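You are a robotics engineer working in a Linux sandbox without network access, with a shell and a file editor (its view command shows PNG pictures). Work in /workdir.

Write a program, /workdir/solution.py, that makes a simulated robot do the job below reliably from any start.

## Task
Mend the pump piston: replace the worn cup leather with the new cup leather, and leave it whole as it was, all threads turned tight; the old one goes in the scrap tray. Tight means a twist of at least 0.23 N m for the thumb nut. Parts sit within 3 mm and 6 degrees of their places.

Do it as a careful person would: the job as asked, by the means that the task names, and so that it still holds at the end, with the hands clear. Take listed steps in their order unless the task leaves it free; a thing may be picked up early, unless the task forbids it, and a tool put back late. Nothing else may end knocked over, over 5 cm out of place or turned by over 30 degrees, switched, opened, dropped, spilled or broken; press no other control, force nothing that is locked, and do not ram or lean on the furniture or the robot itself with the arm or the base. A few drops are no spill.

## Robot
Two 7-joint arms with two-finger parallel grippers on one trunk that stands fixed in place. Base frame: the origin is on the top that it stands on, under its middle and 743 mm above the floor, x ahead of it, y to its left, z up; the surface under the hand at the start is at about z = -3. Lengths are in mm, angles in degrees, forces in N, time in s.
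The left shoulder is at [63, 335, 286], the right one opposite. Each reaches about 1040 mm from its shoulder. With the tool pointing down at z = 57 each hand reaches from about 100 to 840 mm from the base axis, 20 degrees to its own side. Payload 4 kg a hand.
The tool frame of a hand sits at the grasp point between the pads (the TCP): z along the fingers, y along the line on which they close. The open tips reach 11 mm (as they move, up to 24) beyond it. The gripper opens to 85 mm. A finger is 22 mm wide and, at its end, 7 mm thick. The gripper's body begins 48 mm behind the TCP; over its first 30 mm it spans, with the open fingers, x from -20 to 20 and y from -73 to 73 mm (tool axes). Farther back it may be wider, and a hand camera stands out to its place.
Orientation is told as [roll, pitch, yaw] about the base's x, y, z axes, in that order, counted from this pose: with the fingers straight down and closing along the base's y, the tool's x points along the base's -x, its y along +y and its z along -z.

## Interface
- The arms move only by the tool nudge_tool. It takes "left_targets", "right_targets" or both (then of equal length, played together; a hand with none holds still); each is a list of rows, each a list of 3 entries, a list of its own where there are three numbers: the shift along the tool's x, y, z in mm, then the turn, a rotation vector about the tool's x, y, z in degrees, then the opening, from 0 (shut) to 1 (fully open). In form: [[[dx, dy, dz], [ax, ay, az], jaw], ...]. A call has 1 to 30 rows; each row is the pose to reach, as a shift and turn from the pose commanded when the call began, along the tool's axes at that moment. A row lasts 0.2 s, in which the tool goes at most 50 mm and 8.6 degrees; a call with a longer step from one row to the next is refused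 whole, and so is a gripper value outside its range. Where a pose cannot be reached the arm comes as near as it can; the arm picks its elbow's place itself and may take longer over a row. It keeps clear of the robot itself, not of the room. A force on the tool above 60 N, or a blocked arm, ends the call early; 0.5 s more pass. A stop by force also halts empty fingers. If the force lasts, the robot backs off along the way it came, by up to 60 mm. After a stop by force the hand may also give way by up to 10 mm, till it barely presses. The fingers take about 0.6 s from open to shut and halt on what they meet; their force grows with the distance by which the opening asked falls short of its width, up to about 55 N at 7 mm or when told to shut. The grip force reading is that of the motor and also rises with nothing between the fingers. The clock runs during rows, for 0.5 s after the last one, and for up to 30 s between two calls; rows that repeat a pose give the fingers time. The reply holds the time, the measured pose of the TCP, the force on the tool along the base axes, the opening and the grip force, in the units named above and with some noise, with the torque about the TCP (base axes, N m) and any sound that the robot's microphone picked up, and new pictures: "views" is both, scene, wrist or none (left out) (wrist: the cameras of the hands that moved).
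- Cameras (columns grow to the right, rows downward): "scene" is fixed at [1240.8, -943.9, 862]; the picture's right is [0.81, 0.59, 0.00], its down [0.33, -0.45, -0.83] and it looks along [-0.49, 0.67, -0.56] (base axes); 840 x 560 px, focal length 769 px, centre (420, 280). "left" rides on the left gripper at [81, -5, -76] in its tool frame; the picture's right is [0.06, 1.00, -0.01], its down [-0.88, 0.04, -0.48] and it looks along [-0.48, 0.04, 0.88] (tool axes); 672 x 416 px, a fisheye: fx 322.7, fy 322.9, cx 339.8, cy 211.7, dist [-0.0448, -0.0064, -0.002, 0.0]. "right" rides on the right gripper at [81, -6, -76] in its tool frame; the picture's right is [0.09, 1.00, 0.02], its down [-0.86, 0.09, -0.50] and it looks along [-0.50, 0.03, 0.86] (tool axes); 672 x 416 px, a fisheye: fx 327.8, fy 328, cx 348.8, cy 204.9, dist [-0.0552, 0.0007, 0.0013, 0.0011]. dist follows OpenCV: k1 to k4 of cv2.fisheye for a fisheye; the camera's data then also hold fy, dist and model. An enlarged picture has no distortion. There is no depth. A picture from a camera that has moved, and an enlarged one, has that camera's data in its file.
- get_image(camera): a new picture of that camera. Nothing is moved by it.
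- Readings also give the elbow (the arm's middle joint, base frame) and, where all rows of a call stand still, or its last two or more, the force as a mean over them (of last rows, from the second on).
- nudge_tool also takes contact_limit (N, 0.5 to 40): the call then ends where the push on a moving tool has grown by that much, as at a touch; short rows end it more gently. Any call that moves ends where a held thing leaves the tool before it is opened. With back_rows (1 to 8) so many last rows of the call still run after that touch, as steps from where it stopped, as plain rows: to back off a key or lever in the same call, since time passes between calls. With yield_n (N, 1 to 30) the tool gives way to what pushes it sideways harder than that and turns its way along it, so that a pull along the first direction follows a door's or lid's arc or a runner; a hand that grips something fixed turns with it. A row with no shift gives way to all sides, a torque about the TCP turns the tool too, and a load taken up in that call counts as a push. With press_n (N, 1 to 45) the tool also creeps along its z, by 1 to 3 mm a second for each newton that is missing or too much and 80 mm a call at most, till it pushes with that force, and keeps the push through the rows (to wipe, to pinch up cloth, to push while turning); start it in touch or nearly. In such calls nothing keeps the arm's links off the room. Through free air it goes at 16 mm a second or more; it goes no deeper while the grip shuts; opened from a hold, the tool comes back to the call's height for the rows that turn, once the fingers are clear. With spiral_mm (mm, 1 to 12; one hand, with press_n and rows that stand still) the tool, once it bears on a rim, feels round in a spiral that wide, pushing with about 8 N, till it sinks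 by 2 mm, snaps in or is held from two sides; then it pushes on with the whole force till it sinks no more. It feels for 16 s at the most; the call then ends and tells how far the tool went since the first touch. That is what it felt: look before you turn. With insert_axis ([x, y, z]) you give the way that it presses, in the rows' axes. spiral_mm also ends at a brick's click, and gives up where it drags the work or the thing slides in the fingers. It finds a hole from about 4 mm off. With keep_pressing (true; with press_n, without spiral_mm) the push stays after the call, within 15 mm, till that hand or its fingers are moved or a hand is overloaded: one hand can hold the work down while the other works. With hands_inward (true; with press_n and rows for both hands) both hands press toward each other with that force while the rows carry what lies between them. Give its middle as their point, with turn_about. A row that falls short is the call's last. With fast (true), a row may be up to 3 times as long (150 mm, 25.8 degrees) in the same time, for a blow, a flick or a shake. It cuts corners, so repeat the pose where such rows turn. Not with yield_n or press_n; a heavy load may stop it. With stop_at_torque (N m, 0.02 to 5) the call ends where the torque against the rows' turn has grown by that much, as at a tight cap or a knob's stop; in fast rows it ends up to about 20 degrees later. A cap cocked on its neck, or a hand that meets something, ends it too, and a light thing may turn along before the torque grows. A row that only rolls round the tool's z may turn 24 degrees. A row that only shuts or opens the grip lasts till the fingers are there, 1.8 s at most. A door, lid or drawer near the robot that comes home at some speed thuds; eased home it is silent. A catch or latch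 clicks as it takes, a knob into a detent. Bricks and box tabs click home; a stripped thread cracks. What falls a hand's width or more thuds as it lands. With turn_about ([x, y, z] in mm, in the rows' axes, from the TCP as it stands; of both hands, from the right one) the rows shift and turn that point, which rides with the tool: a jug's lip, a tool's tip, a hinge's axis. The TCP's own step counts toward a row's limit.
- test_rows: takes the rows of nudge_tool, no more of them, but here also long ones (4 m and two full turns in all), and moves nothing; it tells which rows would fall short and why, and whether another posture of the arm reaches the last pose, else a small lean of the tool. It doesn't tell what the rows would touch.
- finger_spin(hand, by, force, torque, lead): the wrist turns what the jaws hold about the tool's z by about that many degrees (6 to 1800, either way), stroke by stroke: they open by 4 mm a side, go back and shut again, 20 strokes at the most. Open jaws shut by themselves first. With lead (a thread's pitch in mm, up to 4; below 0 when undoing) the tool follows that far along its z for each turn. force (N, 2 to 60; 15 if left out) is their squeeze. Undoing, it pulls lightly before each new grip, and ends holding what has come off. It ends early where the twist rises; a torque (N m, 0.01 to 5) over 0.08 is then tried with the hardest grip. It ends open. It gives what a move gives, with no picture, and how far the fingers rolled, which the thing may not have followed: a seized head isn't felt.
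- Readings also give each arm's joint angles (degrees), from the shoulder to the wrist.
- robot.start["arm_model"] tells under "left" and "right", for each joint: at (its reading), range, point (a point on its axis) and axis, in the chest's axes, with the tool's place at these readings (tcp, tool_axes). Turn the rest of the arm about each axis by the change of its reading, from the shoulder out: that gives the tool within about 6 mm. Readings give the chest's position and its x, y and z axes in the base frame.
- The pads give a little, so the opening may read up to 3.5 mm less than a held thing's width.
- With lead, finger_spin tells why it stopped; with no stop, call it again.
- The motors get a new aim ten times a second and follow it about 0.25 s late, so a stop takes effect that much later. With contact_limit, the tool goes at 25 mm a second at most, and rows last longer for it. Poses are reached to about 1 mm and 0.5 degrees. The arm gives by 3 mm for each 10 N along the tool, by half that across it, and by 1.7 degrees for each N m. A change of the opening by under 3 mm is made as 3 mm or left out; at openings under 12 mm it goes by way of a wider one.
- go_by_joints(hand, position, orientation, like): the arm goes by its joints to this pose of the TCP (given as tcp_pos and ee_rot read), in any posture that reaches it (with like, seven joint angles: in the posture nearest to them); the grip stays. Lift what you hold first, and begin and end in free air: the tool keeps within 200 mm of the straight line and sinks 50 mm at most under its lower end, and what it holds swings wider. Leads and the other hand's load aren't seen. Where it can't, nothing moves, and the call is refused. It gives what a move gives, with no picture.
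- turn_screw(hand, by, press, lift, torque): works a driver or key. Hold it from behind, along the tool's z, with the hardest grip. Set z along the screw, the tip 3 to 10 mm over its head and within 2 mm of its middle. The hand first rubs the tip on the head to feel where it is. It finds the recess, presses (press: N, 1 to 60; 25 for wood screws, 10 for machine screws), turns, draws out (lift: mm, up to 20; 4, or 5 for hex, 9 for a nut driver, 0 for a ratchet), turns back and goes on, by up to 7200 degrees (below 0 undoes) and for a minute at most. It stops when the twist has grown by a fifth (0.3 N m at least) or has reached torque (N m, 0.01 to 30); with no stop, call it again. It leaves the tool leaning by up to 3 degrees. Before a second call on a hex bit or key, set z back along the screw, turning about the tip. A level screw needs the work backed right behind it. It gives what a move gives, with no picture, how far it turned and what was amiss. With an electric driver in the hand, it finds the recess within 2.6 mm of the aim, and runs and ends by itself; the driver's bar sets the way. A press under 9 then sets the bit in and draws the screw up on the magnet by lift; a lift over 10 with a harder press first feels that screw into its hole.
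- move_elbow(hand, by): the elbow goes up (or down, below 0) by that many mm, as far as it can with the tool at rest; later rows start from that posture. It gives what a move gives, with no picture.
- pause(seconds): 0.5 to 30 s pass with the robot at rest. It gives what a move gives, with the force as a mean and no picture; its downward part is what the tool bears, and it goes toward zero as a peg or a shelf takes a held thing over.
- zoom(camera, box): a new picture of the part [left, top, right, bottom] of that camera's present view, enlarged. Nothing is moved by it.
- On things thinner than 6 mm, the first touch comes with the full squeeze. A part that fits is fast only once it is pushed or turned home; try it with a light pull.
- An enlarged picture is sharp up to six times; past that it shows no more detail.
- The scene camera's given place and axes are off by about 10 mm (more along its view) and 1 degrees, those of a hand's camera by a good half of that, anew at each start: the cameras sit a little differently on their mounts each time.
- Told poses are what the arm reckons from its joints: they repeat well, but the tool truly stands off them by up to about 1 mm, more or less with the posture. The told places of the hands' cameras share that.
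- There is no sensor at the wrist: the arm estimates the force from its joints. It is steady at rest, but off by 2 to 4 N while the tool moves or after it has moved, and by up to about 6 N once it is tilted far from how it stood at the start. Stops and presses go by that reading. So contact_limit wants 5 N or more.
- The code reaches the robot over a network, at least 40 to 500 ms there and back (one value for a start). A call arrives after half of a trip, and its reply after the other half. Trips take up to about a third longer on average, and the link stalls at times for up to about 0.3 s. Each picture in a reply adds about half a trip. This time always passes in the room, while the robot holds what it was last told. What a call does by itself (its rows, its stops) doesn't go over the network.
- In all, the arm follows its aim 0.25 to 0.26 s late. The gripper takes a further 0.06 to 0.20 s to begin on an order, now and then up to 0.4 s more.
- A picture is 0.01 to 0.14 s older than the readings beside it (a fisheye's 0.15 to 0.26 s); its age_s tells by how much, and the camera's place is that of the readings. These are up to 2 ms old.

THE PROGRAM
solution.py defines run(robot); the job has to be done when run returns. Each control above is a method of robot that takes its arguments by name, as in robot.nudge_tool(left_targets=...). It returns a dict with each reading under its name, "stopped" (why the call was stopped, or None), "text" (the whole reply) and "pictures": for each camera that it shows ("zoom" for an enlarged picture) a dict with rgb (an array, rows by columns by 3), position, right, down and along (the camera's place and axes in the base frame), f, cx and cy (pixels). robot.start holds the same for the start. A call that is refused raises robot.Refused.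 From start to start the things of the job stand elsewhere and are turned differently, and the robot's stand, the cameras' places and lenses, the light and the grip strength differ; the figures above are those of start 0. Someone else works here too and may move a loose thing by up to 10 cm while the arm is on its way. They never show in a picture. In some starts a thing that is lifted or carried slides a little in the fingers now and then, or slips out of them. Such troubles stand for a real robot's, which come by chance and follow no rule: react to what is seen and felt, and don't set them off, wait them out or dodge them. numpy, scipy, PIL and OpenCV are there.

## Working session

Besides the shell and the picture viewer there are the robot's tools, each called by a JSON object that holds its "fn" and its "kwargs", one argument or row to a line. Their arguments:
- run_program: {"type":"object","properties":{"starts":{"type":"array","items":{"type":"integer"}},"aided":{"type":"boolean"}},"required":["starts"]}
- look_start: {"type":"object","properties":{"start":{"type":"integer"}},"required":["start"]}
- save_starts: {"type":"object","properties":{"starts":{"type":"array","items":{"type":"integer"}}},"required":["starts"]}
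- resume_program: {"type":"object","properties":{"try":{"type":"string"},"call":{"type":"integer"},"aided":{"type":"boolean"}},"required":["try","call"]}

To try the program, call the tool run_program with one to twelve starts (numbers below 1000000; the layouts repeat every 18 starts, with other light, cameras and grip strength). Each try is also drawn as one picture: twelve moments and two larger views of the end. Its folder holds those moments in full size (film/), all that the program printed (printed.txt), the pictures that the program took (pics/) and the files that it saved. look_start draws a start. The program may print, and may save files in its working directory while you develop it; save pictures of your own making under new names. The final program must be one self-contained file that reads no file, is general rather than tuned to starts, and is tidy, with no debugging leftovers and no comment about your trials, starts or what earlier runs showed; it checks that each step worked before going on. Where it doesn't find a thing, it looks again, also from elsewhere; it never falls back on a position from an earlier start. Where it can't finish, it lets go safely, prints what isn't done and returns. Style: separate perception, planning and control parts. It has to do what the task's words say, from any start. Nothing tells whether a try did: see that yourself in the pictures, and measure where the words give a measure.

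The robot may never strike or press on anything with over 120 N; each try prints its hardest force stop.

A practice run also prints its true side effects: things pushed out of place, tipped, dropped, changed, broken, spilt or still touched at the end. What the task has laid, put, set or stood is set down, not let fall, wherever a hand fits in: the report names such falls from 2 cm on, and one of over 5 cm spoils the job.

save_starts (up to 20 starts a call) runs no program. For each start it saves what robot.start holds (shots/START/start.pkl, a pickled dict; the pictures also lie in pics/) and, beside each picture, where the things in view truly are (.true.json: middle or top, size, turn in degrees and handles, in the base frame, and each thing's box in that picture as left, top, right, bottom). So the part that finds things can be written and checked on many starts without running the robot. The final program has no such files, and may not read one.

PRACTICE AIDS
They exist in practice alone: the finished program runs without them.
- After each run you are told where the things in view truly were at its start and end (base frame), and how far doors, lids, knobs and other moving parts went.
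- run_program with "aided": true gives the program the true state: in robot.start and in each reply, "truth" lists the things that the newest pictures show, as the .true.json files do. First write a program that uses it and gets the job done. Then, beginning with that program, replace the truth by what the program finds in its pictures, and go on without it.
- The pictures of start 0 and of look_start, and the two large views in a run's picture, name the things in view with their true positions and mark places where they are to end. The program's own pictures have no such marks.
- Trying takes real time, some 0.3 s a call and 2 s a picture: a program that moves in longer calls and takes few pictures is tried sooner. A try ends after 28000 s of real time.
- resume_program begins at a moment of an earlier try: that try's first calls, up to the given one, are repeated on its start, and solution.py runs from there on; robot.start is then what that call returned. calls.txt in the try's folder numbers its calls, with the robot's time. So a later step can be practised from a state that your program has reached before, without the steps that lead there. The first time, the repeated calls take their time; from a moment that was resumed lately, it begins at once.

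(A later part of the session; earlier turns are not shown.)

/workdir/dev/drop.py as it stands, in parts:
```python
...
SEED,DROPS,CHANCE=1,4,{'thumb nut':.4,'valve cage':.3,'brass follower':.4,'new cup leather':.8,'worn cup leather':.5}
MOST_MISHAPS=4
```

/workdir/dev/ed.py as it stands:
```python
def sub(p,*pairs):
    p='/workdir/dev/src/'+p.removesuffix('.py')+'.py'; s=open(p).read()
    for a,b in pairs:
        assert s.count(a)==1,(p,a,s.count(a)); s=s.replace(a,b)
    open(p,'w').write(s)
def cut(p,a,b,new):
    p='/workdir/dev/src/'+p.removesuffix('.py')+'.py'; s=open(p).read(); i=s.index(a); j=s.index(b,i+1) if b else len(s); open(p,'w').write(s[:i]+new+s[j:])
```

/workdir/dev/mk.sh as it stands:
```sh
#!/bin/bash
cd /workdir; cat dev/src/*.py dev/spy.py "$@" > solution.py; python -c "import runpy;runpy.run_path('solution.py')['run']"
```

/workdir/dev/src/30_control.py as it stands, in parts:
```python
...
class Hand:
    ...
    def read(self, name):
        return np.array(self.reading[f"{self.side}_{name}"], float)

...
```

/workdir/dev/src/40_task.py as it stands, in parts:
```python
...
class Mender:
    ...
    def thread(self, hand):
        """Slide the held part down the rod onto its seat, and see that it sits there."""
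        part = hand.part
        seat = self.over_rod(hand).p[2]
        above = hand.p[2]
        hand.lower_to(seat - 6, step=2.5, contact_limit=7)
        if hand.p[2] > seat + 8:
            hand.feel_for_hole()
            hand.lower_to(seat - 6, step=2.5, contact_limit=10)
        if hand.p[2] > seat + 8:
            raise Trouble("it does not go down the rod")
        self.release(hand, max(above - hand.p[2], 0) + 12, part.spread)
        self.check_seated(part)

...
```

{"fn": "run_program", "kwargs": {
  "starts": [18,100,101],
  "aided": true
}}

```text
start 18: the program ran to its end; ended at 919 s after 374 calls; force stops 0; side effects: piston cage is still touched; picture: runs/030_start18/film.png
truly, at the start (base frame, mm): new cup leather middle [551.0, 51.0, 5.0], turned -109.0 degrees; brass follower middle [589.0, -119.0, 39.0], turned -5.0 degrees; valve rubber middle [589.0, -119.0, 54.0], turned -5.0 degrees; valve weight middle [589.0, -119.0, 64.0], turned -5.0 degrees; valve cage middle [589.0, -119.0, 62.0], turned -5.0 degrees; thumb nut middle [589.0, -119.0, 99.0], turned -5.0 degrees; worn cup leather middle [589.0, -119.0, 32.0], turned -5.0 degrees; scrap tray top [878.0, -144.0, 0.0], turned 3.0 degrees; pump piston leaflet middle [517.0, 223.0, 139.0], turned -7.0 degrees; firebrick middle [342.0, -280.0, 8.0], turned -23.0 degrees
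truly, at the end (base frame, mm): new cup leather middle [496.0, 48.0, 5.0], turned -109.0 degrees; brass follower middle [589.0, -119.0, 39.0], turned -5.0 degrees; valve rubber middle [589.0, -117.0, 120.0], turned -18.0 degrees; valve weight middle [589.0, -117.0, 130.0], turned -18.0 degrees; valve cage middle [589.0, -118.0, 150.0], turned -3.0 degrees; thumb nut middle [610.0, -232.0, 4.0], turned -63.0 degrees; worn cup leather middle [589.0, -119.0, 32.0], turned -5.0 degrees; scrap tray top [878.0, -144.0, 0.0], turned 3.0 degrees; pump piston leaflet middle [517.0, 223.0, 139.0], turned -7.0 degrees; scrap tray middle [878.0, -144.0, 8.0], turned 3.0 degrees; firebrick middle [342.0, -280.0, 8.0], turned -23.0 degrees
02.0 1121 r [589.4, -120.3, 185.0] [0.1, 0.1, -146.8] F [-0.9, 1.0, 0.3] T -0.02 w 20.7 38.9 j [16, 41, -11, 69, 8, 70, 6]  
  nudge_ 907.7 1130 r [588.9, -119.4, 130.1] [0.0, 0.1, -146.7] F [-1.1, 2.3, 0.7] T 0.07 w 20.7 38.5 j [16, 45, -10, 74, 8, 62, 6] stopped in row 25 (right hand): the force on the tool changed by as much as was asked; the commanded pose now  
  nudge_ 910.9 1136 r [589.6, -118.5, 185.5] [-0.2, 0.0, -160.0] F [-1.3, 2.4, -3.2] T -0.21 w 20.7 39.1 j [18, 41, -8, 69, 5, 70, -5]  
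  nudge_ 916.5 1145 r [589.1, -119.2, 130.0] [-0.2, 0.0, -160.0] F [-0.8, 1.4, 0.8] T -0.04 w 20.7 38.6 j [18, 44, -7, 74, 6, 62, -5] stopped in row 25 (right hand): the force on the tool changed by as much as was asked; the commanded pose now  
  nudge_ 918.9 1150 r [589.2, -118.3, 196.2] [-0.2, 0.1, -160.0] F [-1.0, 1.6, -1.3] T -0.02 w 20.7 38.9 j [18, 41, -8, 68, 5, 71, -5]  
#T 33 1.5 e [ 0.3 -0.  -0.3] first [-0.1 -0.4 22.5] foot [-0.1 -0.3] again [ 0.1 -0.2 22.4] end 22 rubber 66

start 100: the program ran to its end; ended at 614 s after 258 calls; force stops 0; side effects: piston cage is still touched; picture: runs/030_start100/film.png
truly, at the start (base frame, mm): new cup leather middle [576.0, 2.0, -1.0], turned -103.0 degrees; brass follower middle [535.0, -97.0, 32.0], turned 5.0 degrees; valve rubber middle [535.0, -97.0, 47.0], turned 5.0 degrees; valve weight middle [535.0, -97.0, 57.0], turned 5.0 degrees; valve cage middle [535.0, -97.0, 55.0], turned 5.0 degrees; thumb nut middle [535.0, -97.0, 90.0], turned 5.0 degrees; worn cup leather middle [535.0, -97.0, 25.0], turned 5.0 degrees; scrap tray top [831.0, -63.0, -5.0], turned -4.0 degrees; pump piston leaflet middle [495.0, 258.0, 122.0], turned 22.0 degrees; firebrick middle [314.0, -316.0, 2.0], turned 4.0 degrees
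truly, at the end (base frame, mm): new cup leather middle [576.0, 2.0, -1.0], turned -103.0 degrees; brass follower middle [535.0, -97.0, 32.0], turned 5.0 degrees; valve rubber middle [534.0, -96.0, 111.0], turned -18.0 degrees; valve weight middle [534.0, -96.0, 121.0], turned -18.0 degrees; valve cage middle [535.0, -97.0, 140.0], turned 7.0 degrees; thumb nut middle [515.0, -208.0, -2.0], turned -168.0 degrees; worn cup leather middle [535.0, -97.0, 25.0], turned 5.0 degrees; scrap tray top [831.0, -63.0, -5.0], turned -4.0 degrees; pump piston leaflet middle [495.0, 258.0, 122.0], turned 22.0 degrees; scrap tray middle [831.0, -63.0, 3.0], turned -4.0 degrees; firebrick middle [314.0, -316.0, 2.0], turned 4.0 degrees; tallow crock middle [748.0, 376.0, 22.0], turned 24.0 degrees
ge_ 597.0 765 r [536.6, -96.9, 174.1] [-0.2, -0.2, -126.4] F [1.5, -0.8, 1.6] T 0.02 w 20.4 90.1 j [16, 38, -18, 80, 12, 65, 18]  
  nudge_ 602.3 771 r [535.1, -96.6, 123.1] [-0.2, -0.4, -126.3] F [-0.7, 0.8, -2.7] T 0.05 w 20.4 89.4 j [16, 42, -17, 83, 13, 58, 17] stopped in row 23 (right hand): the force on the tool changed by as much as was asked; the commanded pose now  
  nudge_ 605.5 776 r [534.6, -96.4, 174.8] [0.2, -0.1, -150.0] F [2.5, 0.3, -0.7] T -0.06 w 20.4 89.7 j [20, 37, -11, 80, 8, 64, -2]  
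  nudge_ 611.0 785 r [534.8, -96.1, 119.4] [0.2, 0.0, -150.0] F [1.4, 0.8, 4.0] T -0.05 w 20.4 90.3 j [20, 41, -10, 84, 9, 56, -3] stopped in row 24 (right hand): the force on the tool changed by as much as was asked; the commanded pose now  
  nudge_ 613.5 791 r [534.6, -96.4, 184.8] [0.2, 0.0, -150.0] F [1.4, -0.5, -1.5] T -0.01 w 20.4 89.4 j [20, 36, -11, 79, 8, 65, -2]  
#T 22 2 e [ 0.2  0.  -0. ] first [ 0.7 -0.3 24.2] foot [ 0.2 -0.5] again [ 0.4  0.2 20.5] end 21 rubber 65

start 101: the program ran to its end; ended at 880 s after 363 calls; force stops 0; side effects: piston cage is still touched; picture: runs/030_start101/film.png
truly, at the start (base frame, mm): new cup leather middle [430.0, -105.0, -1.0], turned 87.0 degrees; brass follower middle [464.0, -9.0, 32.0], turned 6.0 degrees; valve rubber middle [464.0, -9.0, 47.0], turned 6.0 degrees; valve weight middle [464.0, -9.0, 57.0], turned 6.0 degrees; valve cage middle [464.0, -9.0, 55.0], turned 6.0 degrees; thumb nut middle [464.0, -9.0, 92.0], turned 68.0 degrees; worn cup leather middle [464.0, -9.0, 25.0], turned 6.0 degrees; scrap tray top [736.0, 32.0, -5.0], turned 13.0 degrees; pump piston leaflet middle [424.0, 297.0, 117.0], turned 19.0 degrees; firebrick middle [301.0, -171.0, 2.0], turned -7.0 degrees
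truly, at the end (base frame, mm): new cup leather middle [430.0, -105.0, -1.0], turned 87.0 degrees; brass follower middle [464.0, -9.0, 32.0], turned 6.0 degrees; valve rubber middle [464.0, -10.0, 47.0], turned 6.0 degrees; valve weight middle [464.0, -10.0, 57.0], turned 6.0 degrees; valve cage middle [464.0, -9.0, 138.0], turned -5.0 degrees; thumb nut middle [484.0, 102.0, -2.0], turned 12.0 degrees; worn cup leather middle [464.0, -9.0, 25.0], turned 6.0 degrees; scrap tray top [736.0, 32.0, -5.0], turned 13.0 degrees; firebrick middle [301.0, -171.0, 2.0], turned -7.0 degrees; pump piston leaflet middle [424.0, 297.0, 117.0], turned 19.0 degrees; scrap tray middle [736.0, 32.0, 3.0], turned 13.0 degrees; tallow crock middle [750.0, 436.0, 21.0], turned -8.0 degrees
udge_ 866.2 1182 r [462.8, -9.2, 125.2] [0.5, 0.5, -118.4] F [1.6, 2.2, -3.5] T 0.27 w 19.6 87.5 j [29, 39, -15, 88, 12, 54, 13] stopped in row 23 (right hand): the force on the tool changed by as much as was asked; the commanded pose now  
  nudge_ 869.2 1185 r [463.9, -8.3, 176.9] [-0.1, 0.0, -140.2] F [0.1, -0.1, -2.5] T 0.15 w 19.6 87.9 j [32, 35, -10, 83, 7, 63, -4]  
  nudge_ 875.8 1193 r [463.9, -8.5, 101.6] [-0.1, -0.1, -140.2] F [-0.8, 0.0, -0.4] T 0.27 w 19.6 88.3 j [33, 41, -10, 88, 8, 52, -5]  
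  nudge_ 877.1 1197 r [464.0, -8.4, 101.6] [-0.1, 0.0, -140.2] F [-0.5, 0.4, -0.5] T 0.31 w 19.6 87.0 j [33, 41, -10, 88, 8, 52, -5] stopped in row 3 (right hand): the force on the tool changed by as much as was asked; the commanded pose now l 
  nudge_ 880.0 1201 r [463.3, -8.5, 184.7] [-0.1, -0.1, -140.2] F [-0.7, 0.8, -2.9] T -0.06 w 19.6 86.9 j [32, 35, -10, 82, 6, 64, -4]  
#T 35 2.5 e [-0.6 -0.3 -0.3] first [-0.8 -0.4 25.9] foot [-0.  -0.1] again [0.4 0.4 2.3] end 2 rubber 0
```

```bash
cd /workdir && for r in runs/030*; do echo == $r $(grep -c '^#U' $r/printed.txt); grep '^#T' $r/printed.txt | cut -c1-170; grep '^#U' $r/printed.txt | head -6 | cut -c1-100; done
```

```text
== runs/030_start100 19
#T 0 1.5 e [ 0.2 -0.1  0.1] first [ 1.3 -0.2 25.5] foot [ 1.2 -0. ] again [0.4 0.3 0. ] end 0 rubber 0
#T 1 2 e [-0.3  0.2 -0.3] first [-0.5  1.9 26.9] foot [-0.4  2.3] again [0.5 0.3 0.1] end 0 rubber 0
#T 10 2 e [-0.  -0.4 -0. ] first [ 1.2  0.4 25.2] foot [0.9 0.2] again [0.1 0.6 0. ] end 0 rubber 0
#T 22 2 e [ 0.2  0.  -0. ] first [ 0.7 -0.3 24.2] foot [ 0.2 -0.5] again [ 0.4  0.2 20.5] end 21 rubber 65
#U 2 2.5 e [-0.5 -0.4 -0.5] first [ 0.2 -0.9  0.1] foot [ 0.2 -0.7] again None end 0 rubber 0
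#U 3 1.5 e [-0.3  0.1 -0.9] first [-0.6 -0.5  0. ] foot [-0.5 -0.4] again None end 0 rubber 0
#U 4 2 e [ 0.5 -0.  -0.3] first [ 0.3 -0.9  0.1] foot [ 0.2 -0.8] again None end 0 rubber 0
#U 5 2.5 e [-0.4 -0.3 -0.5] first [-0.  -0.8  0.1] foot [ 0.2 -0.8] again None end 0 rubber 0
#U 6 1.5 e [-0.4  0.8 -0.1] first [-0.6 -0.2 -0.1] foot [-0.3 -0.2] again None end -0 rubber 0
#U 7 2 e [-0.2 -0.1 -0.2] first [-0.5  0.2  0. ] foot [-0.2  0.3] again None end 0 rubber 0
== runs/030_start101 17
#T 1 2 e [-0.4 -0.2 -0.2] first [ 0.7 -0.3 23.6] foot [ 0.5 -0.4] again [ 0.1  0.5 -0.2] end -0 rubber 0
#T 2 2.5 e [-0.1 -0.  -0.5] first [ 0.2 -1.2 25.1] foot [ 0.1 -1. ] again [ 0.3  0.5 -0.3] end -0 rubber 0
#T 4 2 e [ 0.1 -0.1  0.1] first [ 0.9  0.9 25.2] foot [0.7 0.8] again [ 0.1  0.2 -0.3] end -0 rubber 0
#T 5 2.5 e [-0.1 -0.  -0.6] first [ 1.9 -0.6 25.6] foot [ 1.8 -0.5] again [ 0.2  0.2 -0.4] end -0 rubber 0
#T 7 2 e [-0.3 -0.  -0.4] first [ 1.1  1.1 25.2] foot [0.9 1.2] again [-0.3  0.2  0. ] end 0 rubber 0
#T 8 2.5 e [-0.5 -0.5  0.1] first [-0.6  2.4 26. ] foot [-0.7  2. ] again [-0.3  0.5 -0.5] end -0 rubber 0
#T 11 2.5 e [ 0.3  0.1 -0.5] first [ 2.  -0.6 25.7] foot [ 2.  -0.7] again [ 0.3  0.3 -0.4] end -0 rubber 0
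#T 14 2.5 e [-0.   0.  -0.1] first [-3.1  0.1 26.6] foot [-3.4  0.1] again [ 0.1  0.2 -0.5] end -0 rubber 0
#T 18 1.5 e [ 0.2  0.2 -0. ] first [ 0.1  0.3 23.7] foot [-0.1  0.3] again [-0.   0.4 -0.4] end -0 rubber 0
#T 22 2 e [ 0.   0.3 -0.4] first [ 0.7  0.7 24.5] foot [0.2 0.8] again [-0.2  0.3 -0.5] end -0 rubber 0
#T 23 2.5 e [-0.5  0.1  0.3] first [-0.1  0.9 24.5] foot [-0.2  0.6] again [-0.   0.4 -0.3] end -0 rubber 0
#T 24 1.5 e [ 0.4  0.1 -0.5] first [ 1.   0.2 24.6] foot [1.1 0.3] again [ 0.2 -0.  -0.3] end -0 rubber 0
#T 25 2 e [-0.4  0.2 -0.7] first [ 1.2  1.2 25.1] foot [1.  0.8] again [ 0.2  0.1 -0.5] end -0 rubber 0
#T 26 2.5 e [-0.  -0.4 -0.2] first [ 2.2  2.2 26.3] foot [2.1 2.2] again [ 0.3  0.3 -0.5] end -0 rubber 0
#T 28 2 e [ 0.7 -0.  -0.2] first [ 1.1  0.4 27.1] foot [0.9 0.1] again [0.4 0.3 2.2] end 2 rubber 0
#T 29 2.5 e [ 0.2  0.1 -0.3] first [-0.2 -1.  21.7] foot [ 0.  -0.3] again [ 0.3 -0.1  2.1] end 2 rubber 0
#T 30 1.5 e [ 0.2  0.2 -0.4] first [ 0.8  0.5 26.8] foot [0.4 0.3] again [0.6 0.2 2.2] end 2 rubber 0
#T 32 2.5 e [0.  0.  0.3] first [ 1.6  1.2 28. ] foot [1.3 1.1] again [-0.   0.3  2.2] end 2 rubber 0
#T 35 2.5 e [-0.6 -0.3 -0.3] first [-0.8 -0.4 25.9] foot [-0.  -0.1] again [0.4 0.4 2.3] end 2 rubber 0
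#U 0 1.5 e [ 0.2 -0.1  0.2] first [-0.1 -0.7 -0.3] foot [-0.2 -0.7] again None end -0 rubber 0
#U 3 1.5 e [ 0.2 -0.6 -0.1] first [-0.4 -0.6 -0.4] foot [-0.6 -0.5] again None end -0 rubber 0
#U 6 1.5 e [ 0.1  0.3 -0. ] first [-0.6 -0.1 -0.2] foot [-0.4 -0.2] again None end -0 rubber 0
#U 9 1.5 e [-0.6  0.3  0.3] first [-0.1  0.5 -0.4] foot [-0.3  0.4] again None end -0 rubber 0
#U 10 2 e [-0.4  0.5 -0.1] first [-0.5 -0.3 -0.4] foot [-0.4 -0.2] again None end -0 rubber 0
#U 12 1.5 e [-0.1  0.7 -0. ] first [ 0.1 -0.6 -0.4] foot [ 0.1 -0.5] again None end -0 rubber 0
== runs/030_start18 18
#T 0 1.5 e [ 0.6 -0.3  0. ] first [ 0.4  0.7 25.5] foot [0.4 0.4] again [-0.1  0.7  0.2] end 0 rubber 0
#T 2 2.5 e [ 0.   0.1 -0.5] first [ 1.4  0.4 26.6] foot [1.4 0.6] again [0.2 0.1 0.1] end 0 rubber 0
#T 7 2 e [-0.1 -0.3 -0.3] first [ 0.7  0.4 25.1] foot [0.4 0.3] again [0.3 0.5 0.2] end 0 rubber 0
#T 8 2.5 e [ 0.2 -0.1 -0.2] first [ 0.6 -0.6 25.9] foot [ 0.6 -0.3] again [0.4 0.5 0.2] end 0 rubber 0
#T 11 2.5 e [ 0.2 -0.2 -0.3] first [ 0.9 -0.6 26.3] foot [ 0.7 -0.7] again [ 0.4  0.7 -0. ] end -0 rubber 0
#T 13 2 e [ 0.1  0.1 -0.6] first [-0.9  0.2 10.9] foot [-0.5  0.2] again [0.3 0.2 0.3] end 0 rubber 0
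#T 18 1.5 e [ 0.1 -0.5 -0.6] first [ 0.2 -0.5 25.4] foot [ 0.2 -0.2] again [0.4 0.1 0.1] end 0 rubber 0
#T 22 2 e [-0.3  0.   0. ] first [ 0.8 -0.6 25.8] foot [ 0.7 -0.7] again [0.1 0.6 0.2] end 0 rubber 0
#T 23 2.5 e [ 0.2 -0.4 -0.2] first [ 1.9  1.6 27.4] foot [2.  1.5] again [0.3 0.4 0.3] end 0 rubber 0
#T 25 2 e [-0.3 -0.3 -0.7] first [-0.4  1.5 26.2] foot [-0.3  1.6] again [-0.1  0.7  0.1] end 0 rubber 0
#T 26 2.5 e [ 0.1  0.2 -0.4] first [ 1.4  1.5 27.1] foot [1.4 1.6] again [0.2 0.5 0.1] end 0 rubber 0
#T 27 1.5 e [-0.1 -0.2 -0.2] first [ 0.1  0.9 25.2] foot [-0.   0.9] again [0.5 0.  0.2] end 0 rubber 0
#T 28 2 e [ 0.  -0.4 -0.3] first [-0.9  0.2 12.4] foot [-0.6  0.3] again [0.4 0.4 0.2] end 0 rubber 0
#T 29 2.5 e [ 0.4 -0.2 -0.7] first [-0.7 -0.4 15.7] foot [-0.3 -0. ] again [ 0.5  0.3 -0. ] end -0 rubber 0
#T 32 2.5 e [0.1 0.1 0.3] first [ 1.4  1.7 26.6] foot [1.2 1.5] again [ 0.3  0.3 -0. ] end -0 rubber 0
#T 33 1.5 e [ 0.3 -0.  -0.3] first [-0.1 -0.4 22.5] foot [-0.1 -0.3] again [ 0.1 -0.2 22.4] end 22 rubber 66
#U 1 2 e [-0.3  0.5 -0.2] first [-0.7 -0.2  0.3] foot [-0.5 -0.1] again None end 0 rubber 0
#U 3 1.5 e [-0.6 -0.1 -0.3] first [-0.6  0.   0.2] foot [-0.3 -0.4] again None end 0 rubber 0
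#U 4 2 e [ 0.2 -0.2 -0.3] first [-0.3 -0.4  0.2] foot [-0.1 -0.4] again None end 0 rubber 0
#U 5 2.5 e [ 0.1 -0.1 -0.4] first [ 0.  -0.5  0.2] foot [ 0.  -0.5] again None end 0 rubber 0
#U 6 1.5 e [-0.1  0.3  0. ] first [-0.3  0.7  0.2] foot [-0.2  0.6] again None end 0 rubber 0
#U 9 1.5 e [ 0.  -0.1 -0.7] first [-0.8  0.4  0.1] foot [-0.7 -0.2] again None end 0 rubber 0
```

```bash
cd /workdir && python - <<'E'
exec(open('dev/ed.py').read())
sub('40_task',("step=2.5, contact_limit=7)","step=2.5, contact_limit=8)"))
E
sed -i "s/^SEED,DROPS,CHANCE=.*/SEED,DROPS,CHANCE=5,3,{'thumb nut':.15,'valve cage':.1,'valve rubber':.1,'valve weight':.1,'brass follower':.25,'new cup leather':1,'worn cup leather':.3}/; s/^MOST_MISHAPS=4/MOST_MISHAPS=7/" dev/drop.py && dev/mk.sh dev/log.py dev/drop.py; cat dev/ev.sh
```

```text
#!/bin/bash
# ev.sh run from-pattern lines
sed -n "/$2/,\$p" /workdir/runs/$1/printed.txt | grep -E '^#(<|  lying|!|DROP|> (park|scrap|thread|screw|grip))' | sed -E 's/array//g; s/ False//g; s/ cpu [0-9]+//; s/ +/ /g; s/ cup leather//g; s/(valve|brass|thumb) //g' | cut -c1-${W:-130} | head -${3:-30}
```

{"fn": "run_program", "kwargs": {
  "starts": [106,32,33,34,35,36,37,38],
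  "aided": true
}}

```text
start 106: the program ran to its end; ended at 1245 s after 438 calls; force stops 0; side effects: none; picture: runs/031_start106/film.png
truly, at the start (base frame, mm): new cup leather middle [577.0, -303.0, 7.0], turned -97.0 degrees; brass follower middle [560.0, -149.0, 41.0], turned 0.0 degrees; valve rubber middle [560.0, -149.0, 57.0], turned 0.0 degrees; valve weight middle [560.0, -149.0, 67.0], turned 0.0 degrees; valve cage middle [560.0, -149.0, 65.0], turned 0.0 degrees; thumb nut middle [560.0, -149.0, 104.0], turned -115.0 degrees; worn cup leather middle [560.0, -149.0, 34.0], turned 0.0 degrees; scrap tray top [858.0, -140.0, 2.0], turned 19.0 degrees; pump piston leaflet middle [530.0, 70.0, 142.0], turned -12.0 degrees; firebrick middle [360.0, -346.0, 10.0], turned 34.0 degrees
truly, at the end (base frame, mm): new cup leather middle [559.0, -149.0, 34.0], turned 57.0 degrees; brass follower middle [560.0, -149.0, 41.0], turned 102.0 degrees; valve rubber middle [560.0, -149.0, 57.0], turned -60.0 degrees; valve weight middle [560.0, -149.0, 67.0], turned 96.0 degrees; valve cage middle [560.0, -149.0, 65.0], turned -89.0 degrees; thumb nut middle [560.0, -149.0, 102.0], turned -58.0 degrees; worn cup leather middle [860.0, -140.0, 11.0], turned -51.0 degrees; scrap tray top [858.0, -140.0, 2.0], turned 19.0 degrees; pump piston leaflet middle [530.0, 70.0, 142.0], turned -12.0 degrees; firebrick middle [360.0, -346.0, 10.0], turned 34.0 degrees
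154.6] [0.1, 0.2, 167.2] F [0.9, 0.8, -1.5] T -0.09 w 61.9 0.0 j [20, 38, 0, 82, 0, 60, -33]  
#> seen_on_rod thumb nut call 434 cpu 102
  nudge_ 1236.8 1421 r [559.2, -148.4, 153.3] [-0.1, 0.0, -159.7] F [-0.45, 0.04, -0.24] T 0.18 w 61.9 0.1 j [15, 38, -8, 82, 6, 60, -4]  
#  part_in thumb nut OK [ 0.   0.2 -2. ] clear 0.83 hue 0.34 -0.64 lean 0
#< seen_on_rod thumb nut True [ 559.7 -148.3   94.8] err [-0.3  0.7 -0. ] yaw -58.0 tilt 0/0 [ 0.   0.2 -2. ]
#! The piston is mended.
#> free_hands  call 436 cpu 102
  nudge_ 1238.5 1423 r [559.3, -148.4, 153.4] [-0.1, 0.0, -159.7] F [-0.5, 0.1, -0.2] T 0.19 w 61.9 0.1 j [15, 38, -8, 82, 6, 60, -4]  
  nudge_ 1244.5 1428 r [495.1, -446.1, 370.2] [0.1, -0.3, 165.0] F [-0.12, 0.51, -1.36] T 0.03 w 61.9 0.0 j [-13, 19, 3, 72, -1, 90, 1]  





























































































































































































































































































































































































































































































































































































































































































































































































































































































































































































































































































































































































































































































































































































































































































































































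new cup leather: the new cup leather slipped out of the fingers | brass follower: the brass follower slipped out of the fingers | valve cage: the valve cage slipped out of the fingers | The piston is mended.

start 32: the program ran to its end; ended at 1322 s after 496 calls; force stops 0; side effects: none; picture: runs/031_start32/film.png
truly, at the start (base frame, mm): new cup leather middle [551.0, 72.0, 5.0], turned -21.0 degrees; brass follower middle [492.0, -93.0, 42.0], turned 2.0 degrees; valve rubber middle [492.0, -93.0, 59.0], turned 2.0 degrees; valve weight middle [492.0, -93.0, 70.0], turned 2.0 degrees; valve cage middle [492.0, -93.0, 68.0], turned 2.0 degrees; thumb nut middle [492.0, -93.0, 111.0], turned -12.0 degrees; worn cup leather middle [492.0, -93.0, 34.0], turned 2.0 degrees; scrap tray top [657.0, -166.0, 0.0], turned 167.0 degrees; pump piston leaflet middle [488.0, 246.0, 132.0], turned 8.0 degrees; firebrick middle [327.0, -313.0, 7.0], turned -43.0 degrees
truly, at the end (base frame, mm): new cup leather middle [492.0, -93.0, 34.0], turned -30.0 degrees; brass follower middle [492.0, -93.0, 42.0], turned 16.0 degrees; valve rubber middle [492.0, -93.0, 59.0], turned -76.0 degrees; valve weight middle [492.0, -93.0, 70.0], turned 92.0 degrees; valve cage middle [492.0, -92.0, 68.0], turned 3.0 degrees; thumb nut middle [492.0, -93.0, 108.0], turned -34.0 degrees; worn cup leather middle [657.0, -166.0, 9.0], turned -101.0 degrees; scrap tray top [657.0, -166.0, 0.0], turned 167.0 degrees; pump piston leaflet middle [488.0, 248.0, 132.0], turned 7.0 degrees; firebrick middle [327.0, -313.0, 7.0], turned -43.0 degrees
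89, 20, 60, -16]  
#  part_in thumb nut OK [ 0.3 -0.1 -3.1] clear 0.83 hue 0.27 -0.68 lean 0
#< seen_on_rod thumb nut True [492.2 -93.1  99.9] err [ 0.2 -0.1 -0.4] yaw -34.0 tilt 0/0 [ 0.3 -0.1 -3.1]
#! The piston is mended.
#> free_hands  call 493 cpu 147
  nudge_ 1314.6 1505 r [492.0, -93.2, 161.4] [0.3, 0.0, -151.1] F [0.9, -1.5, -3.4] T 0.22 w 64.4 0.1 j [11, 36, -29, 89, 20, 60, -16]  
  move_e 1315.8 1506 r [492.0, -93.2, 161.5] [0.3, 0.0, -151.1] F [0.9, -2.5, -2.9] T 0.26 w 64.4 0.0 j [14, 35, -23, 89, 16, 59, -13]  ['right hand out of reach, approached as far as the arm can: row 1']
  nudge_ 1321.7 1510 r [494.9, -447.4, 368.4] [-0.3, 0.0, 165.2] F [1.94, 0.62, -2.33] T 0.15 w 64.4 0.1 j [-21, 19, -8, 72, 2, 89, -2]  





























































































































































































































































































































































































































































































































































































































































































































































































































































































































































































































































































































































































































































































































































































































































































































































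thumb nut: the thumb nut slipped out of the fingers | brass follower: the brass follower slipped out of the fingers | worn cup leather: the worn cup leather slipped out of the fingers | thumb nut: the thumb nut slipped out of the fingers | The piston is mended.

start 33: the program ran to its end; ended at 862 s after 341 calls; force stops 0; side effects: none; picture: runs/031_start33/film.png
truly, at the start (base frame, mm): new cup leather middle [577.0, 54.0, 8.0], turned 7.0 degrees; brass follower middle [528.0, -41.0, 42.0], turned 4.0 degrees; valve rubber middle [528.0, -41.0, 57.0], turned 4.0 degrees; valve weight middle [528.0, -41.0, 67.0], turned 4.0 degrees; valve cage middle [528.0, -41.0, 65.0], turned 4.0 degrees; thumb nut middle [528.0, -41.0, 103.0], turned 42.0 degrees; worn cup leather middle [528.0, -41.0, 35.0], turned 4.0 degrees; scrap tray top [703.0, -133.0, 3.0], turned 133.0 degrees; pump piston leaflet middle [409.0, 195.0, 132.0], turned 0.0 degrees; firebrick middle [393.0, -236.0, 11.0], turned 32.0 degrees; scrap tray middle [703.0, -133.0, 11.0], turned 133.0 degrees
truly, at the end (base frame, mm): new cup leather middle [528.0, -41.0, 35.0], turned -4.0 degrees; brass follower middle [528.0, -41.0, 42.0], turned 83.0 degrees; valve rubber middle [527.0, -41.0, 57.0], turned 105.0 degrees; valve weight middle [527.0, -41.0, 67.0], turned -66.0 degrees; valve cage middle [528.0, -41.0, 65.0], turned 94.0 degrees; thumb nut middle [528.0, -41.0, 101.0], turned -119.0 degrees; worn cup leather middle [706.0, -132.0, 12.0], turned 172.0 degrees; scrap tray top [705.0, -133.0, 3.0], turned 133.0 degrees; pump piston leaflet middle [409.0, 195.0, 132.0], turned 0.0 degrees; firebrick middle [393.0, -236.0, 11.0], turned 32.0 degrees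; tallow crock middle [746.0, 414.0, 30.0], turned 5.0 degrees
 the twist at the wrist rose to the torque asked for ['fingers rolled: 939.0', 'strokes: 7']
  nudge_ 850.5 1026 r [527.3, -41.0, 118.4] [0.4, -0.4, 167.2] F [0.29, 0.77, -1.1] T 0.07 w 60.1 0.0 j [30, 43, -2, 79, 2, 59, -46]  
  nudge_ 851.7 1026 r [527.8, -40.9, 154.4] [0.0, -0.2, 167.2] F [-0.3, -0.2, -1.4] T 0.1 w 60.1 0.1 j [30, 40, -2, 77, 1, 63, -45]  
#> seen_on_rod thumb nut call 338 cpu 63
  nudge_ 854.6 1028 r [527.7, -41.3, 153.5] [0.1, 0.2, -148.3] F [-1.79, 0.28, 1.2] T 0.2 w 60.1 0.0 j [24, 41, -13, 77, 10, 63, -7]  
#  part_in thumb nut OK [ 0.2  0.1 -1. ] clear 0.87 hue 0.18 -0.68 lean 0
#< seen_on_rod thumb nut True [527.6 -41.1  94.2] err [-0.4 -0.1  0.3] yaw -119.0 tilt 0/0 [ 0.2  0.1 -1. ]
#! The piston is mended.
#> free_hands  call 340 cpu 63
  nudge_ 861.5 1034 r [495.1, -446.7, 369.9] [0.0, -0.1, 165.1] F [-0.88, 0.21, 1.0] T 0.01 w 60.1 0.1 j [-14, 19, 2, 72, -1, 89, 1]  


















































































































































































































































































































































































































































































































































































































































































































































































































































































































































































































































































































































































































































































































































































































































































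










































































new cup leather: the new cup leather slipped out of the fingers | The piston is mended.

start 34: the program ran to its end; ended at 1414 s after 490 calls; force stops 0; side effects: none; picture: runs/031_start34/film.png
truly, at the start (base frame, mm): new cup leather middle [577.0, -303.0, 7.0], turned -97.0 degrees; brass follower middle [560.0, -149.0, 41.0], turned 0.0 degrees; valve rubber middle [560.0, -149.0, 57.0], turned 0.0 degrees; valve cage middle [560.0, -149.0, 65.0], turned 0.0 degrees; thumb nut middle [560.0, -149.0, 104.0], turned -115.0 degrees; worn cup leather middle [560.0, -149.0, 34.0], turned 0.0 degrees; scrap tray top [858.0, -140.0, 2.0], turned 19.0 degrees; pump piston leaflet middle [530.0, 70.0, 142.0], turned -12.0 degrees; firebrick middle [360.0, -346.0, 10.0], turned 34.0 degrees
truly, at the end (base frame, mm): new cup leather middle [559.0, -149.0, 34.0], turned -34.0 degrees; brass follower middle [560.0, -149.0, 41.0], turned -139.0 degrees; valve rubber middle [559.0, -149.0, 57.0], turned 121.0 degrees; valve weight middle [559.0, -149.0, 67.0], turned 92.0 degrees; valve cage middle [559.0, -148.0, 65.0], turned 0.0 degrees; thumb nut middle [560.0, -149.0, 102.0], turned 56.0 degrees; worn cup leather middle [859.0, -139.0, 11.0], turned 139.0 degrees; scrap tray top [858.0, -140.0, 2.0], turned 19.0 degrees; pump piston leaflet middle [530.0, 70.0, 142.0], turned -12.0 degrees; firebrick middle [360.0, -346.0, 10.0], turned 34.0 degrees
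rod thumb nut call 486 cpu 122
  nudge_ 1405.9 1597 r [560.1, -148.5, 153.5] [0.1, 0.2, -160.2] F [1.33, 0.5, -1.44] T 0.11 w 60.8 0.0 j [15, 38, -8, 82, 6, 60, -5]  
#  part_in thumb nut OK [ 0.5 -0.2 -2. ] clear 0.82 hue 0.26 -0.73 lean 0
#< seen_on_rod thumb nut True [ 560.6 -149.1   94.5] err [ 0.6 -0.1 -0.3] yaw 56.0 tilt 0/0 [ 0.5 -0.2 -2. ]
#! The piston is mended.
#> free_hands  call 488 cpu 122
  nudge_ 1407.8 1599 r [560.2, -148.5, 153.6] [0.1, 0.2, -160.2] F [1.4, 0.4, -1.4] T 0.1 w 60.8 0.0 j [15, 38, -8, 82, 6, 60, -5]  
  nudge_ 1413.7 1604 r [495.9, -446.7, 370.3] [-0.2, -0.1, 165.2] F [1.43, 1.21, -1.94] T 0.24 w 60.8 0.1 j [-13, 19, 3, 72, -1, 89, 1]  





























































































































































































































































































































































































































































































































































































































































































































































































































































































































































































































































































































































































































































































































































































































































































































































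worn cup leather: the worn cup leather slipped out of the fingers | new cup leather: the new cup leather slipped out of the fingers | brass follower: the brass follower slipped out of the fingers | valve rubber: the valve rubber slipped out of the fingers | valve cage: it is not turned as it was | The piston is mended.

start 35: the program ran to its end; ended at 1252 s after 480 calls; force stops 0; side effects: none; picture: runs/031_start35/film.png
truly, at the start (base frame, mm): new cup leather middle [383.0, -14.0, 7.0], turned 39.0 degrees; brass follower middle [402.0, -124.0, 44.0], turned -4.0 degrees; valve rubber middle [402.0, -124.0, 60.0], turned -4.0 degrees; valve cage middle [402.0, -124.0, 69.0], turned -4.0 degrees; thumb nut middle [402.0, -124.0, 108.0], turned -4.0 degrees; worn cup leather middle [402.0, -124.0, 36.0], turned -4.0 degrees; scrap tray top [707.0, -112.0, 3.0], turned 7.0 degrees; pump piston leaflet middle [342.0, 230.0, 122.0], turned 7.0 degrees; firebrick middle [191.0, -313.0, 10.0], turned -28.0 degrees
truly, at the end (base frame, mm): new cup leather middle [402.0, -124.0, 36.0], turned -143.0 degrees; brass follower middle [403.0, -124.0, 44.0], turned -105.0 degrees; valve rubber middle [403.0, -124.0, 60.0], turned 96.0 degrees; valve cage middle [402.0, -124.0, 69.0], turned -94.0 degrees; thumb nut middle [402.0, -124.0, 108.0], turned 142.0 degrees; worn cup leather middle [708.0, -110.0, 12.0], turned -11.0 degrees; scrap tray top [708.0, -112.0, 3.0], turned 7.0 degrees; pump piston leaflet middle [342.0, 230.0, 122.0], turned 7.0 degrees; tallow crock middle [709.0, 295.0, 28.0], turned 45.0 degrees
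 -25, 108, 13, 50, -7]  
#> seen_on_rod thumb nut call 476 cpu 133
  move_e 1244.3 1442 r [402.3, -124.2, 161.1] [0.1, 0.2, -143.0] F [1.7, 0.8, 0.5] T -0.07 w 64.0 0.0 j [24, 23, -9, 108, 5, 49, 2]  ['right hand out of reach, approached as far as the arm can: row 1']
  nudge_ 1246.2 1444 r [402.4, -124.6, 160.7] [0.1, 0.2, -149.2] F [1.37, -0.53, -0.04] T -0.18 w 64.0 0.1 j [25, 23, -8, 108, 4, 49, -4]  
#  part_in thumb nut OK [0.9 0.3 0.8] clear 0.81 hue 0.23 -0.74 lean 0
#< seen_on_rod thumb nut True [ 402.8 -124.3  100.8] err [ 0.8 -0.3  0.4] yaw 142.0 tilt 0/0 [0.9 0.3 0.8]
#! The piston is mended.
#> free_hands  call 479 cpu 133
  nudge_ 1252.4 1450 r [494.5, -447.7, 368.9] [-0.2, -0.1, 165.1] F [0.07, 0.19, -0.38] T -0.12 w 64.0 0.0 j [-6, 19, 14, 72, -5, 89, 5]  





























































































































































































































































































































































































































































































































































































































































































































































































































































































































































































































































































































































































































































































































































































































































































































































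valve weight: the valve weight slipped out of the fingers | worn cup leather: the worn cup leather slipped out of the fingers | new cup leather: the new cup leather slipped out of the fingers | The piston is mended.

start 36: the program ran to its end; ended at 2525 s after 795 calls; force stops 0; side effects: piston leather on the floor; picture: runs/031_start36/film.png
truly, at the start (base frame, mm): new cup leather middle [551.0, 51.0, 5.0], turned -109.0 degrees; brass follower middle [589.0, -119.0, 39.0], turned -5.0 degrees; valve rubber middle [589.0, -119.0, 54.0], turned -5.0 degrees; valve weight middle [589.0, -119.0, 64.0], turned -5.0 degrees; valve cage middle [589.0, -119.0, 62.0], turned -5.0 degrees; thumb nut middle [589.0, -119.0, 99.0], turned -5.0 degrees; worn cup leather middle [589.0, -119.0, 32.0], turned -5.0 degrees; scrap tray top [878.0, -144.0, 0.0], turned 3.0 degrees; pump piston leaflet middle [517.0, 223.0, 139.0], turned -7.0 degrees; firebrick middle [342.0, -280.0, 8.0], turned -23.0 degrees
truly, at the end (base frame, mm): new cup leather middle [3801.0, -604.0, -716.0], turned -140.0 degrees; brass follower middle [419.0, 24.0, 8.0], turned -155.0 degrees; valve rubber middle [725.0, -94.0, 0.0], turned -5.0 degrees; valve weight middle [678.0, -13.0, 3.0], turned -180.0 degrees; valve cage middle [418.0, -88.0, 26.0], turned -5.0 degrees; thumb nut middle [569.0, -231.0, 4.0], turned -65.0 degrees; worn cup leather middle [880.0, -143.0, 9.0], turned -56.0 degrees; scrap tray top [878.0, -144.0, 0.0], turned 3.0 degrees; pump piston leaflet middle [517.0, 223.0, 139.0], turned -7.0 degrees; firebrick middle [342.0, -280.0, 8.0], turned -23.0 degrees
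, -5, 60, 20, 74, 44]  
#! new cup leather: the fingers closed to 47 mm instead of 54
#! Stopped: the tries with the new cup leather failed. Not done: fit the new cup leather; fit the brass follower; fit the valve rubber; fit the valve weight; fit the valve cage; screw the thumb nut tight.
#> free_hands  call 793 cpu 680
  nudge_ 2517.9 2826 r [588.2, -93.1, 150.7] [0.1, -20.0, -95.2] F [-0.2, -1.5, 2.1] T -0.05 w 71.0 0.0 j [30, 54, -5, 54, 20, 86, 47]  
  nudge_ 2524.5 2831 r [495.6, -446.8, 370.2] [-0.3, -0.3, 165.1] F [-1.28, -0.9, 1.6] T -0.05 w 71.0 0.1 j [-5, 19, 16, 72, -6, 90, 5]  





























































































































































































































































































































































































































































































































































































































































































































































































































































































































































































































































































































































































































































































































































































































































































































































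 to 47 mm instead of 54 | new cup leather: the fingers closed to 47 mm instead of 54 | new cup leather: the fingers closed to 47 mm instead of 54 | new cup leather: the fingers closed to 47 mm instead of 54 | new cup leather: the fingers closed to 47 mm instead of 54 | Stopped: the tries with the new cup leather failed. Not done: fit the new cup leather; fit the brass follower; fit the valve rubbe

start 37: the program ran to its end; ended at 1133 s after 452 calls; force stops 0; side effects: none; picture: runs/031_start37/film.png
truly, at the start (base frame, mm): new cup leather middle [456.0, -209.0, 0.0], turned -123.0 degrees; brass follower middle [498.0, -113.0, 35.0], turned -6.0 degrees; valve rubber middle [498.0, -113.0, 51.0], turned -6.0 degrees; valve weight middle [498.0, -113.0, 62.0], turned -6.0 degrees; valve cage middle [498.0, -113.0, 60.0], turned -6.0 degrees; thumb nut middle [498.0, -113.0, 100.0], turned 100.0 degrees; worn cup leather middle [498.0, -113.0, 28.0], turned -6.0 degrees; scrap tray top [800.0, -106.0, -5.0], turned 3.0 degrees; pump piston leaflet middle [493.0, 215.0, 131.0], turned -17.0 degrees; firebrick middle [341.0, -296.0, 2.0], turned -49.0 degrees
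truly, at the end (base frame, mm): new cup leather middle [498.0, -112.0, 28.0], turned 88.0 degrees; brass follower middle [498.0, -112.0, 35.0], turned 68.0 degrees; valve rubber middle [499.0, -112.0, 51.0], turned 85.0 degrees; valve weight middle [498.0, -113.0, 62.0], turned -76.0 degrees; valve cage middle [499.0, -113.0, 60.0], turned -96.0 degrees; thumb nut middle [498.0, -113.0, 98.0], turned 9.0 degrees; worn cup leather middle [803.0, -106.0, 4.0], turned -45.0 degrees; scrap tray top [800.0, -106.0, -5.0], turned 3.0 degrees; pump piston leaflet middle [493.0, 215.0, 131.0], turned -17.0 degrees; firebrick middle [341.0, -296.0, 2.0], turned -49.0 degrees
 -112.7, 115.3] [-0.1, -0.2, 145.0] F [2.71, -0.17, 0.0] T 0.07 w 62.7 0.0 j [31, 36, 8, 94, -6, 50, -56]  
  nudge_ 1123.6 1323 r [499.0, -112.9, 150.4] [-0.2, -0.2, 145.0] F [2.9, 0.2, 0.7] T -0.01 w 62.7 0.0 j [31, 33, 8, 92, -6, 56, -56]  
#> seen_on_rod thumb nut call 449 cpu 100
  nudge_ 1127.2 1325 r [499.0, -112.4, 150.2] [0.1, 0.1, -154.0] F [1.4, -1.4, 0.7] T 0.16 w 62.7 0.1 j [22, 34, -7, 91, 5, 56, -5]  
#  part_in thumb nut OK [-0.2  0.3 -2. ] clear 0.87 hue 0.36 -0.71 lean 0
#< seen_on_rod thumb nut True [ 499.3 -112.1   89.8] err [ 1.3  0.9 -0.9] yaw 9.0 tilt 0/0 [-0.2  0.3 -2. ]
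#! The piston is mended.
#> free_hands  call 451 cpu 101
  nudge_ 1133.4 1332 r [494.5, -446.5, 370.0] [-0.2, -0.1, 165.1] F [1.99, -0.58, 0.91] T 0.02 w 62.7 0.0 j [-10, 19, 7, 72, -3, 89, 3]  





























































































































































































































































































































































































































































































































































































































































































































































































































































































































































































































































































































































































































































































































































































































































































































































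thumb nut: the thumb nut slipped out of the fingers | new cup leather: the new cup leather slipped out of the fingers | valve rubber: the valve rubber slipped out of the fingers | The piston is mended.

start 38: the program ran to its end; ended at 888 s after 352 calls; force stops 0; side effects: none; picture: runs/031_start38/film.png
truly, at the start (base frame, mm): new cup leather middle [596.0, 9.0, 3.0], turned 48.0 degrees; brass follower middle [557.0, -72.0, 40.0], turned 6.0 degrees; valve rubber middle [557.0, -72.0, 56.0], turned 6.0 degrees; valve weight middle [557.0, -72.0, 67.0], turned 6.0 degrees; valve cage middle [557.0, -72.0, 64.0], turned 6.0 degrees; thumb nut middle [557.0, -72.0, 106.0], turned 31.0 degrees; worn cup leather middle [557.0, -72.0, 32.0], turned 6.0 degrees; scrap tray top [842.0, -25.0, -1.0], turned -3.0 degrees; firebrick middle [406.0, -310.0, 6.0], turned 43.0 degrees; pump piston leaflet middle [473.0, 214.0, 125.0], turned 2.0 degrees
truly, at the end (base frame, mm): new cup leather middle [558.0, -72.0, 32.0], turned -31.0 degrees; brass follower middle [558.0, -72.0, 40.0], turned 104.0 degrees; valve rubber middle [557.0, -72.0, 56.0], turned -83.0 degrees; valve weight middle [558.0, -72.0, 67.0], turned 56.0 degrees; valve cage middle [558.0, -72.0, 64.0], turned -84.0 degrees; thumb nut middle [557.0, -72.0, 103.0], turned 78.0 degrees; worn cup leather middle [846.0, -24.0, 7.0], turned -44.0 degrees; scrap tray top [845.0, -24.0, -1.0], turned -4.0 degrees; pump piston leaflet middle [473.0, 214.0, 125.0], turned 2.0 degrees; firebrick middle [406.0, -310.0, 6.0], turned 43.0 degrees; tallow crock middle [774.0, 399.0, 26.0], turned -2.0 degrees
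.6] [0.5, -0.3, 153.9] F [0.9, 0.5, 1.15] T -0.07 w 63.6 0.0 j [28, 44, 1, 76, -1, 60, -53]  
  nudge_ 876.8 1012 r [556.1, -71.6, 158.7] [0.1, -0.2, 153.9] F [1.3, -0.2, 0.0] T -0.1 w 63.6 0.1 j [28, 41, 1, 74, -1, 65, -53]  
#> seen_on_rod thumb nut call 348 cpu 57
  nudge_ 880.1 1015 r [556.6, -71.4, 155.7] [0.3, -0.2, -152.7] F [1.09, 0.84, 2.52] T -0.09 w 63.6 0.0 j [21, 42, -12, 74, 9, 65, -6]  
#  part_in thumb nut OK [ 0.4  0.4 -2.3] clear 0.87 hue 0.21 -1.06 lean 0
#< seen_on_rod thumb nut True [556.8 -71.3  96.6] err [-0.2  0.7  1.1] yaw 78.0 tilt 0/0 [ 0.4  0.4 -2.3]
#! The piston is mended.
#> free_hands  call 350 cpu 57
  nudge_ 881.3 1017 r [556.6, -71.4, 155.9] [0.3, -0.2, -152.7] F [1.1, 1.1, 2.7] T -0.09 w 63.6 0.0 j [21, 42, -12, 74, 9, 65, -6]  
  nudge_ 887.7 1021 r [495.1, -446.2, 369.5] [-0.1, -0.1, 165.2] F [1.78, 1.06, 1.69] T -0.05 w 63.6 0.1 j [-14, 19, 1, 72, 0, 89, 1]  

















































































































































































































































































































































































































































































































































































































































































































































































































































































































































































































































































































































































































































































































































































































































































































































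











new cup leather: the new cup leather slipped out of the fingers | The piston is mended.
```

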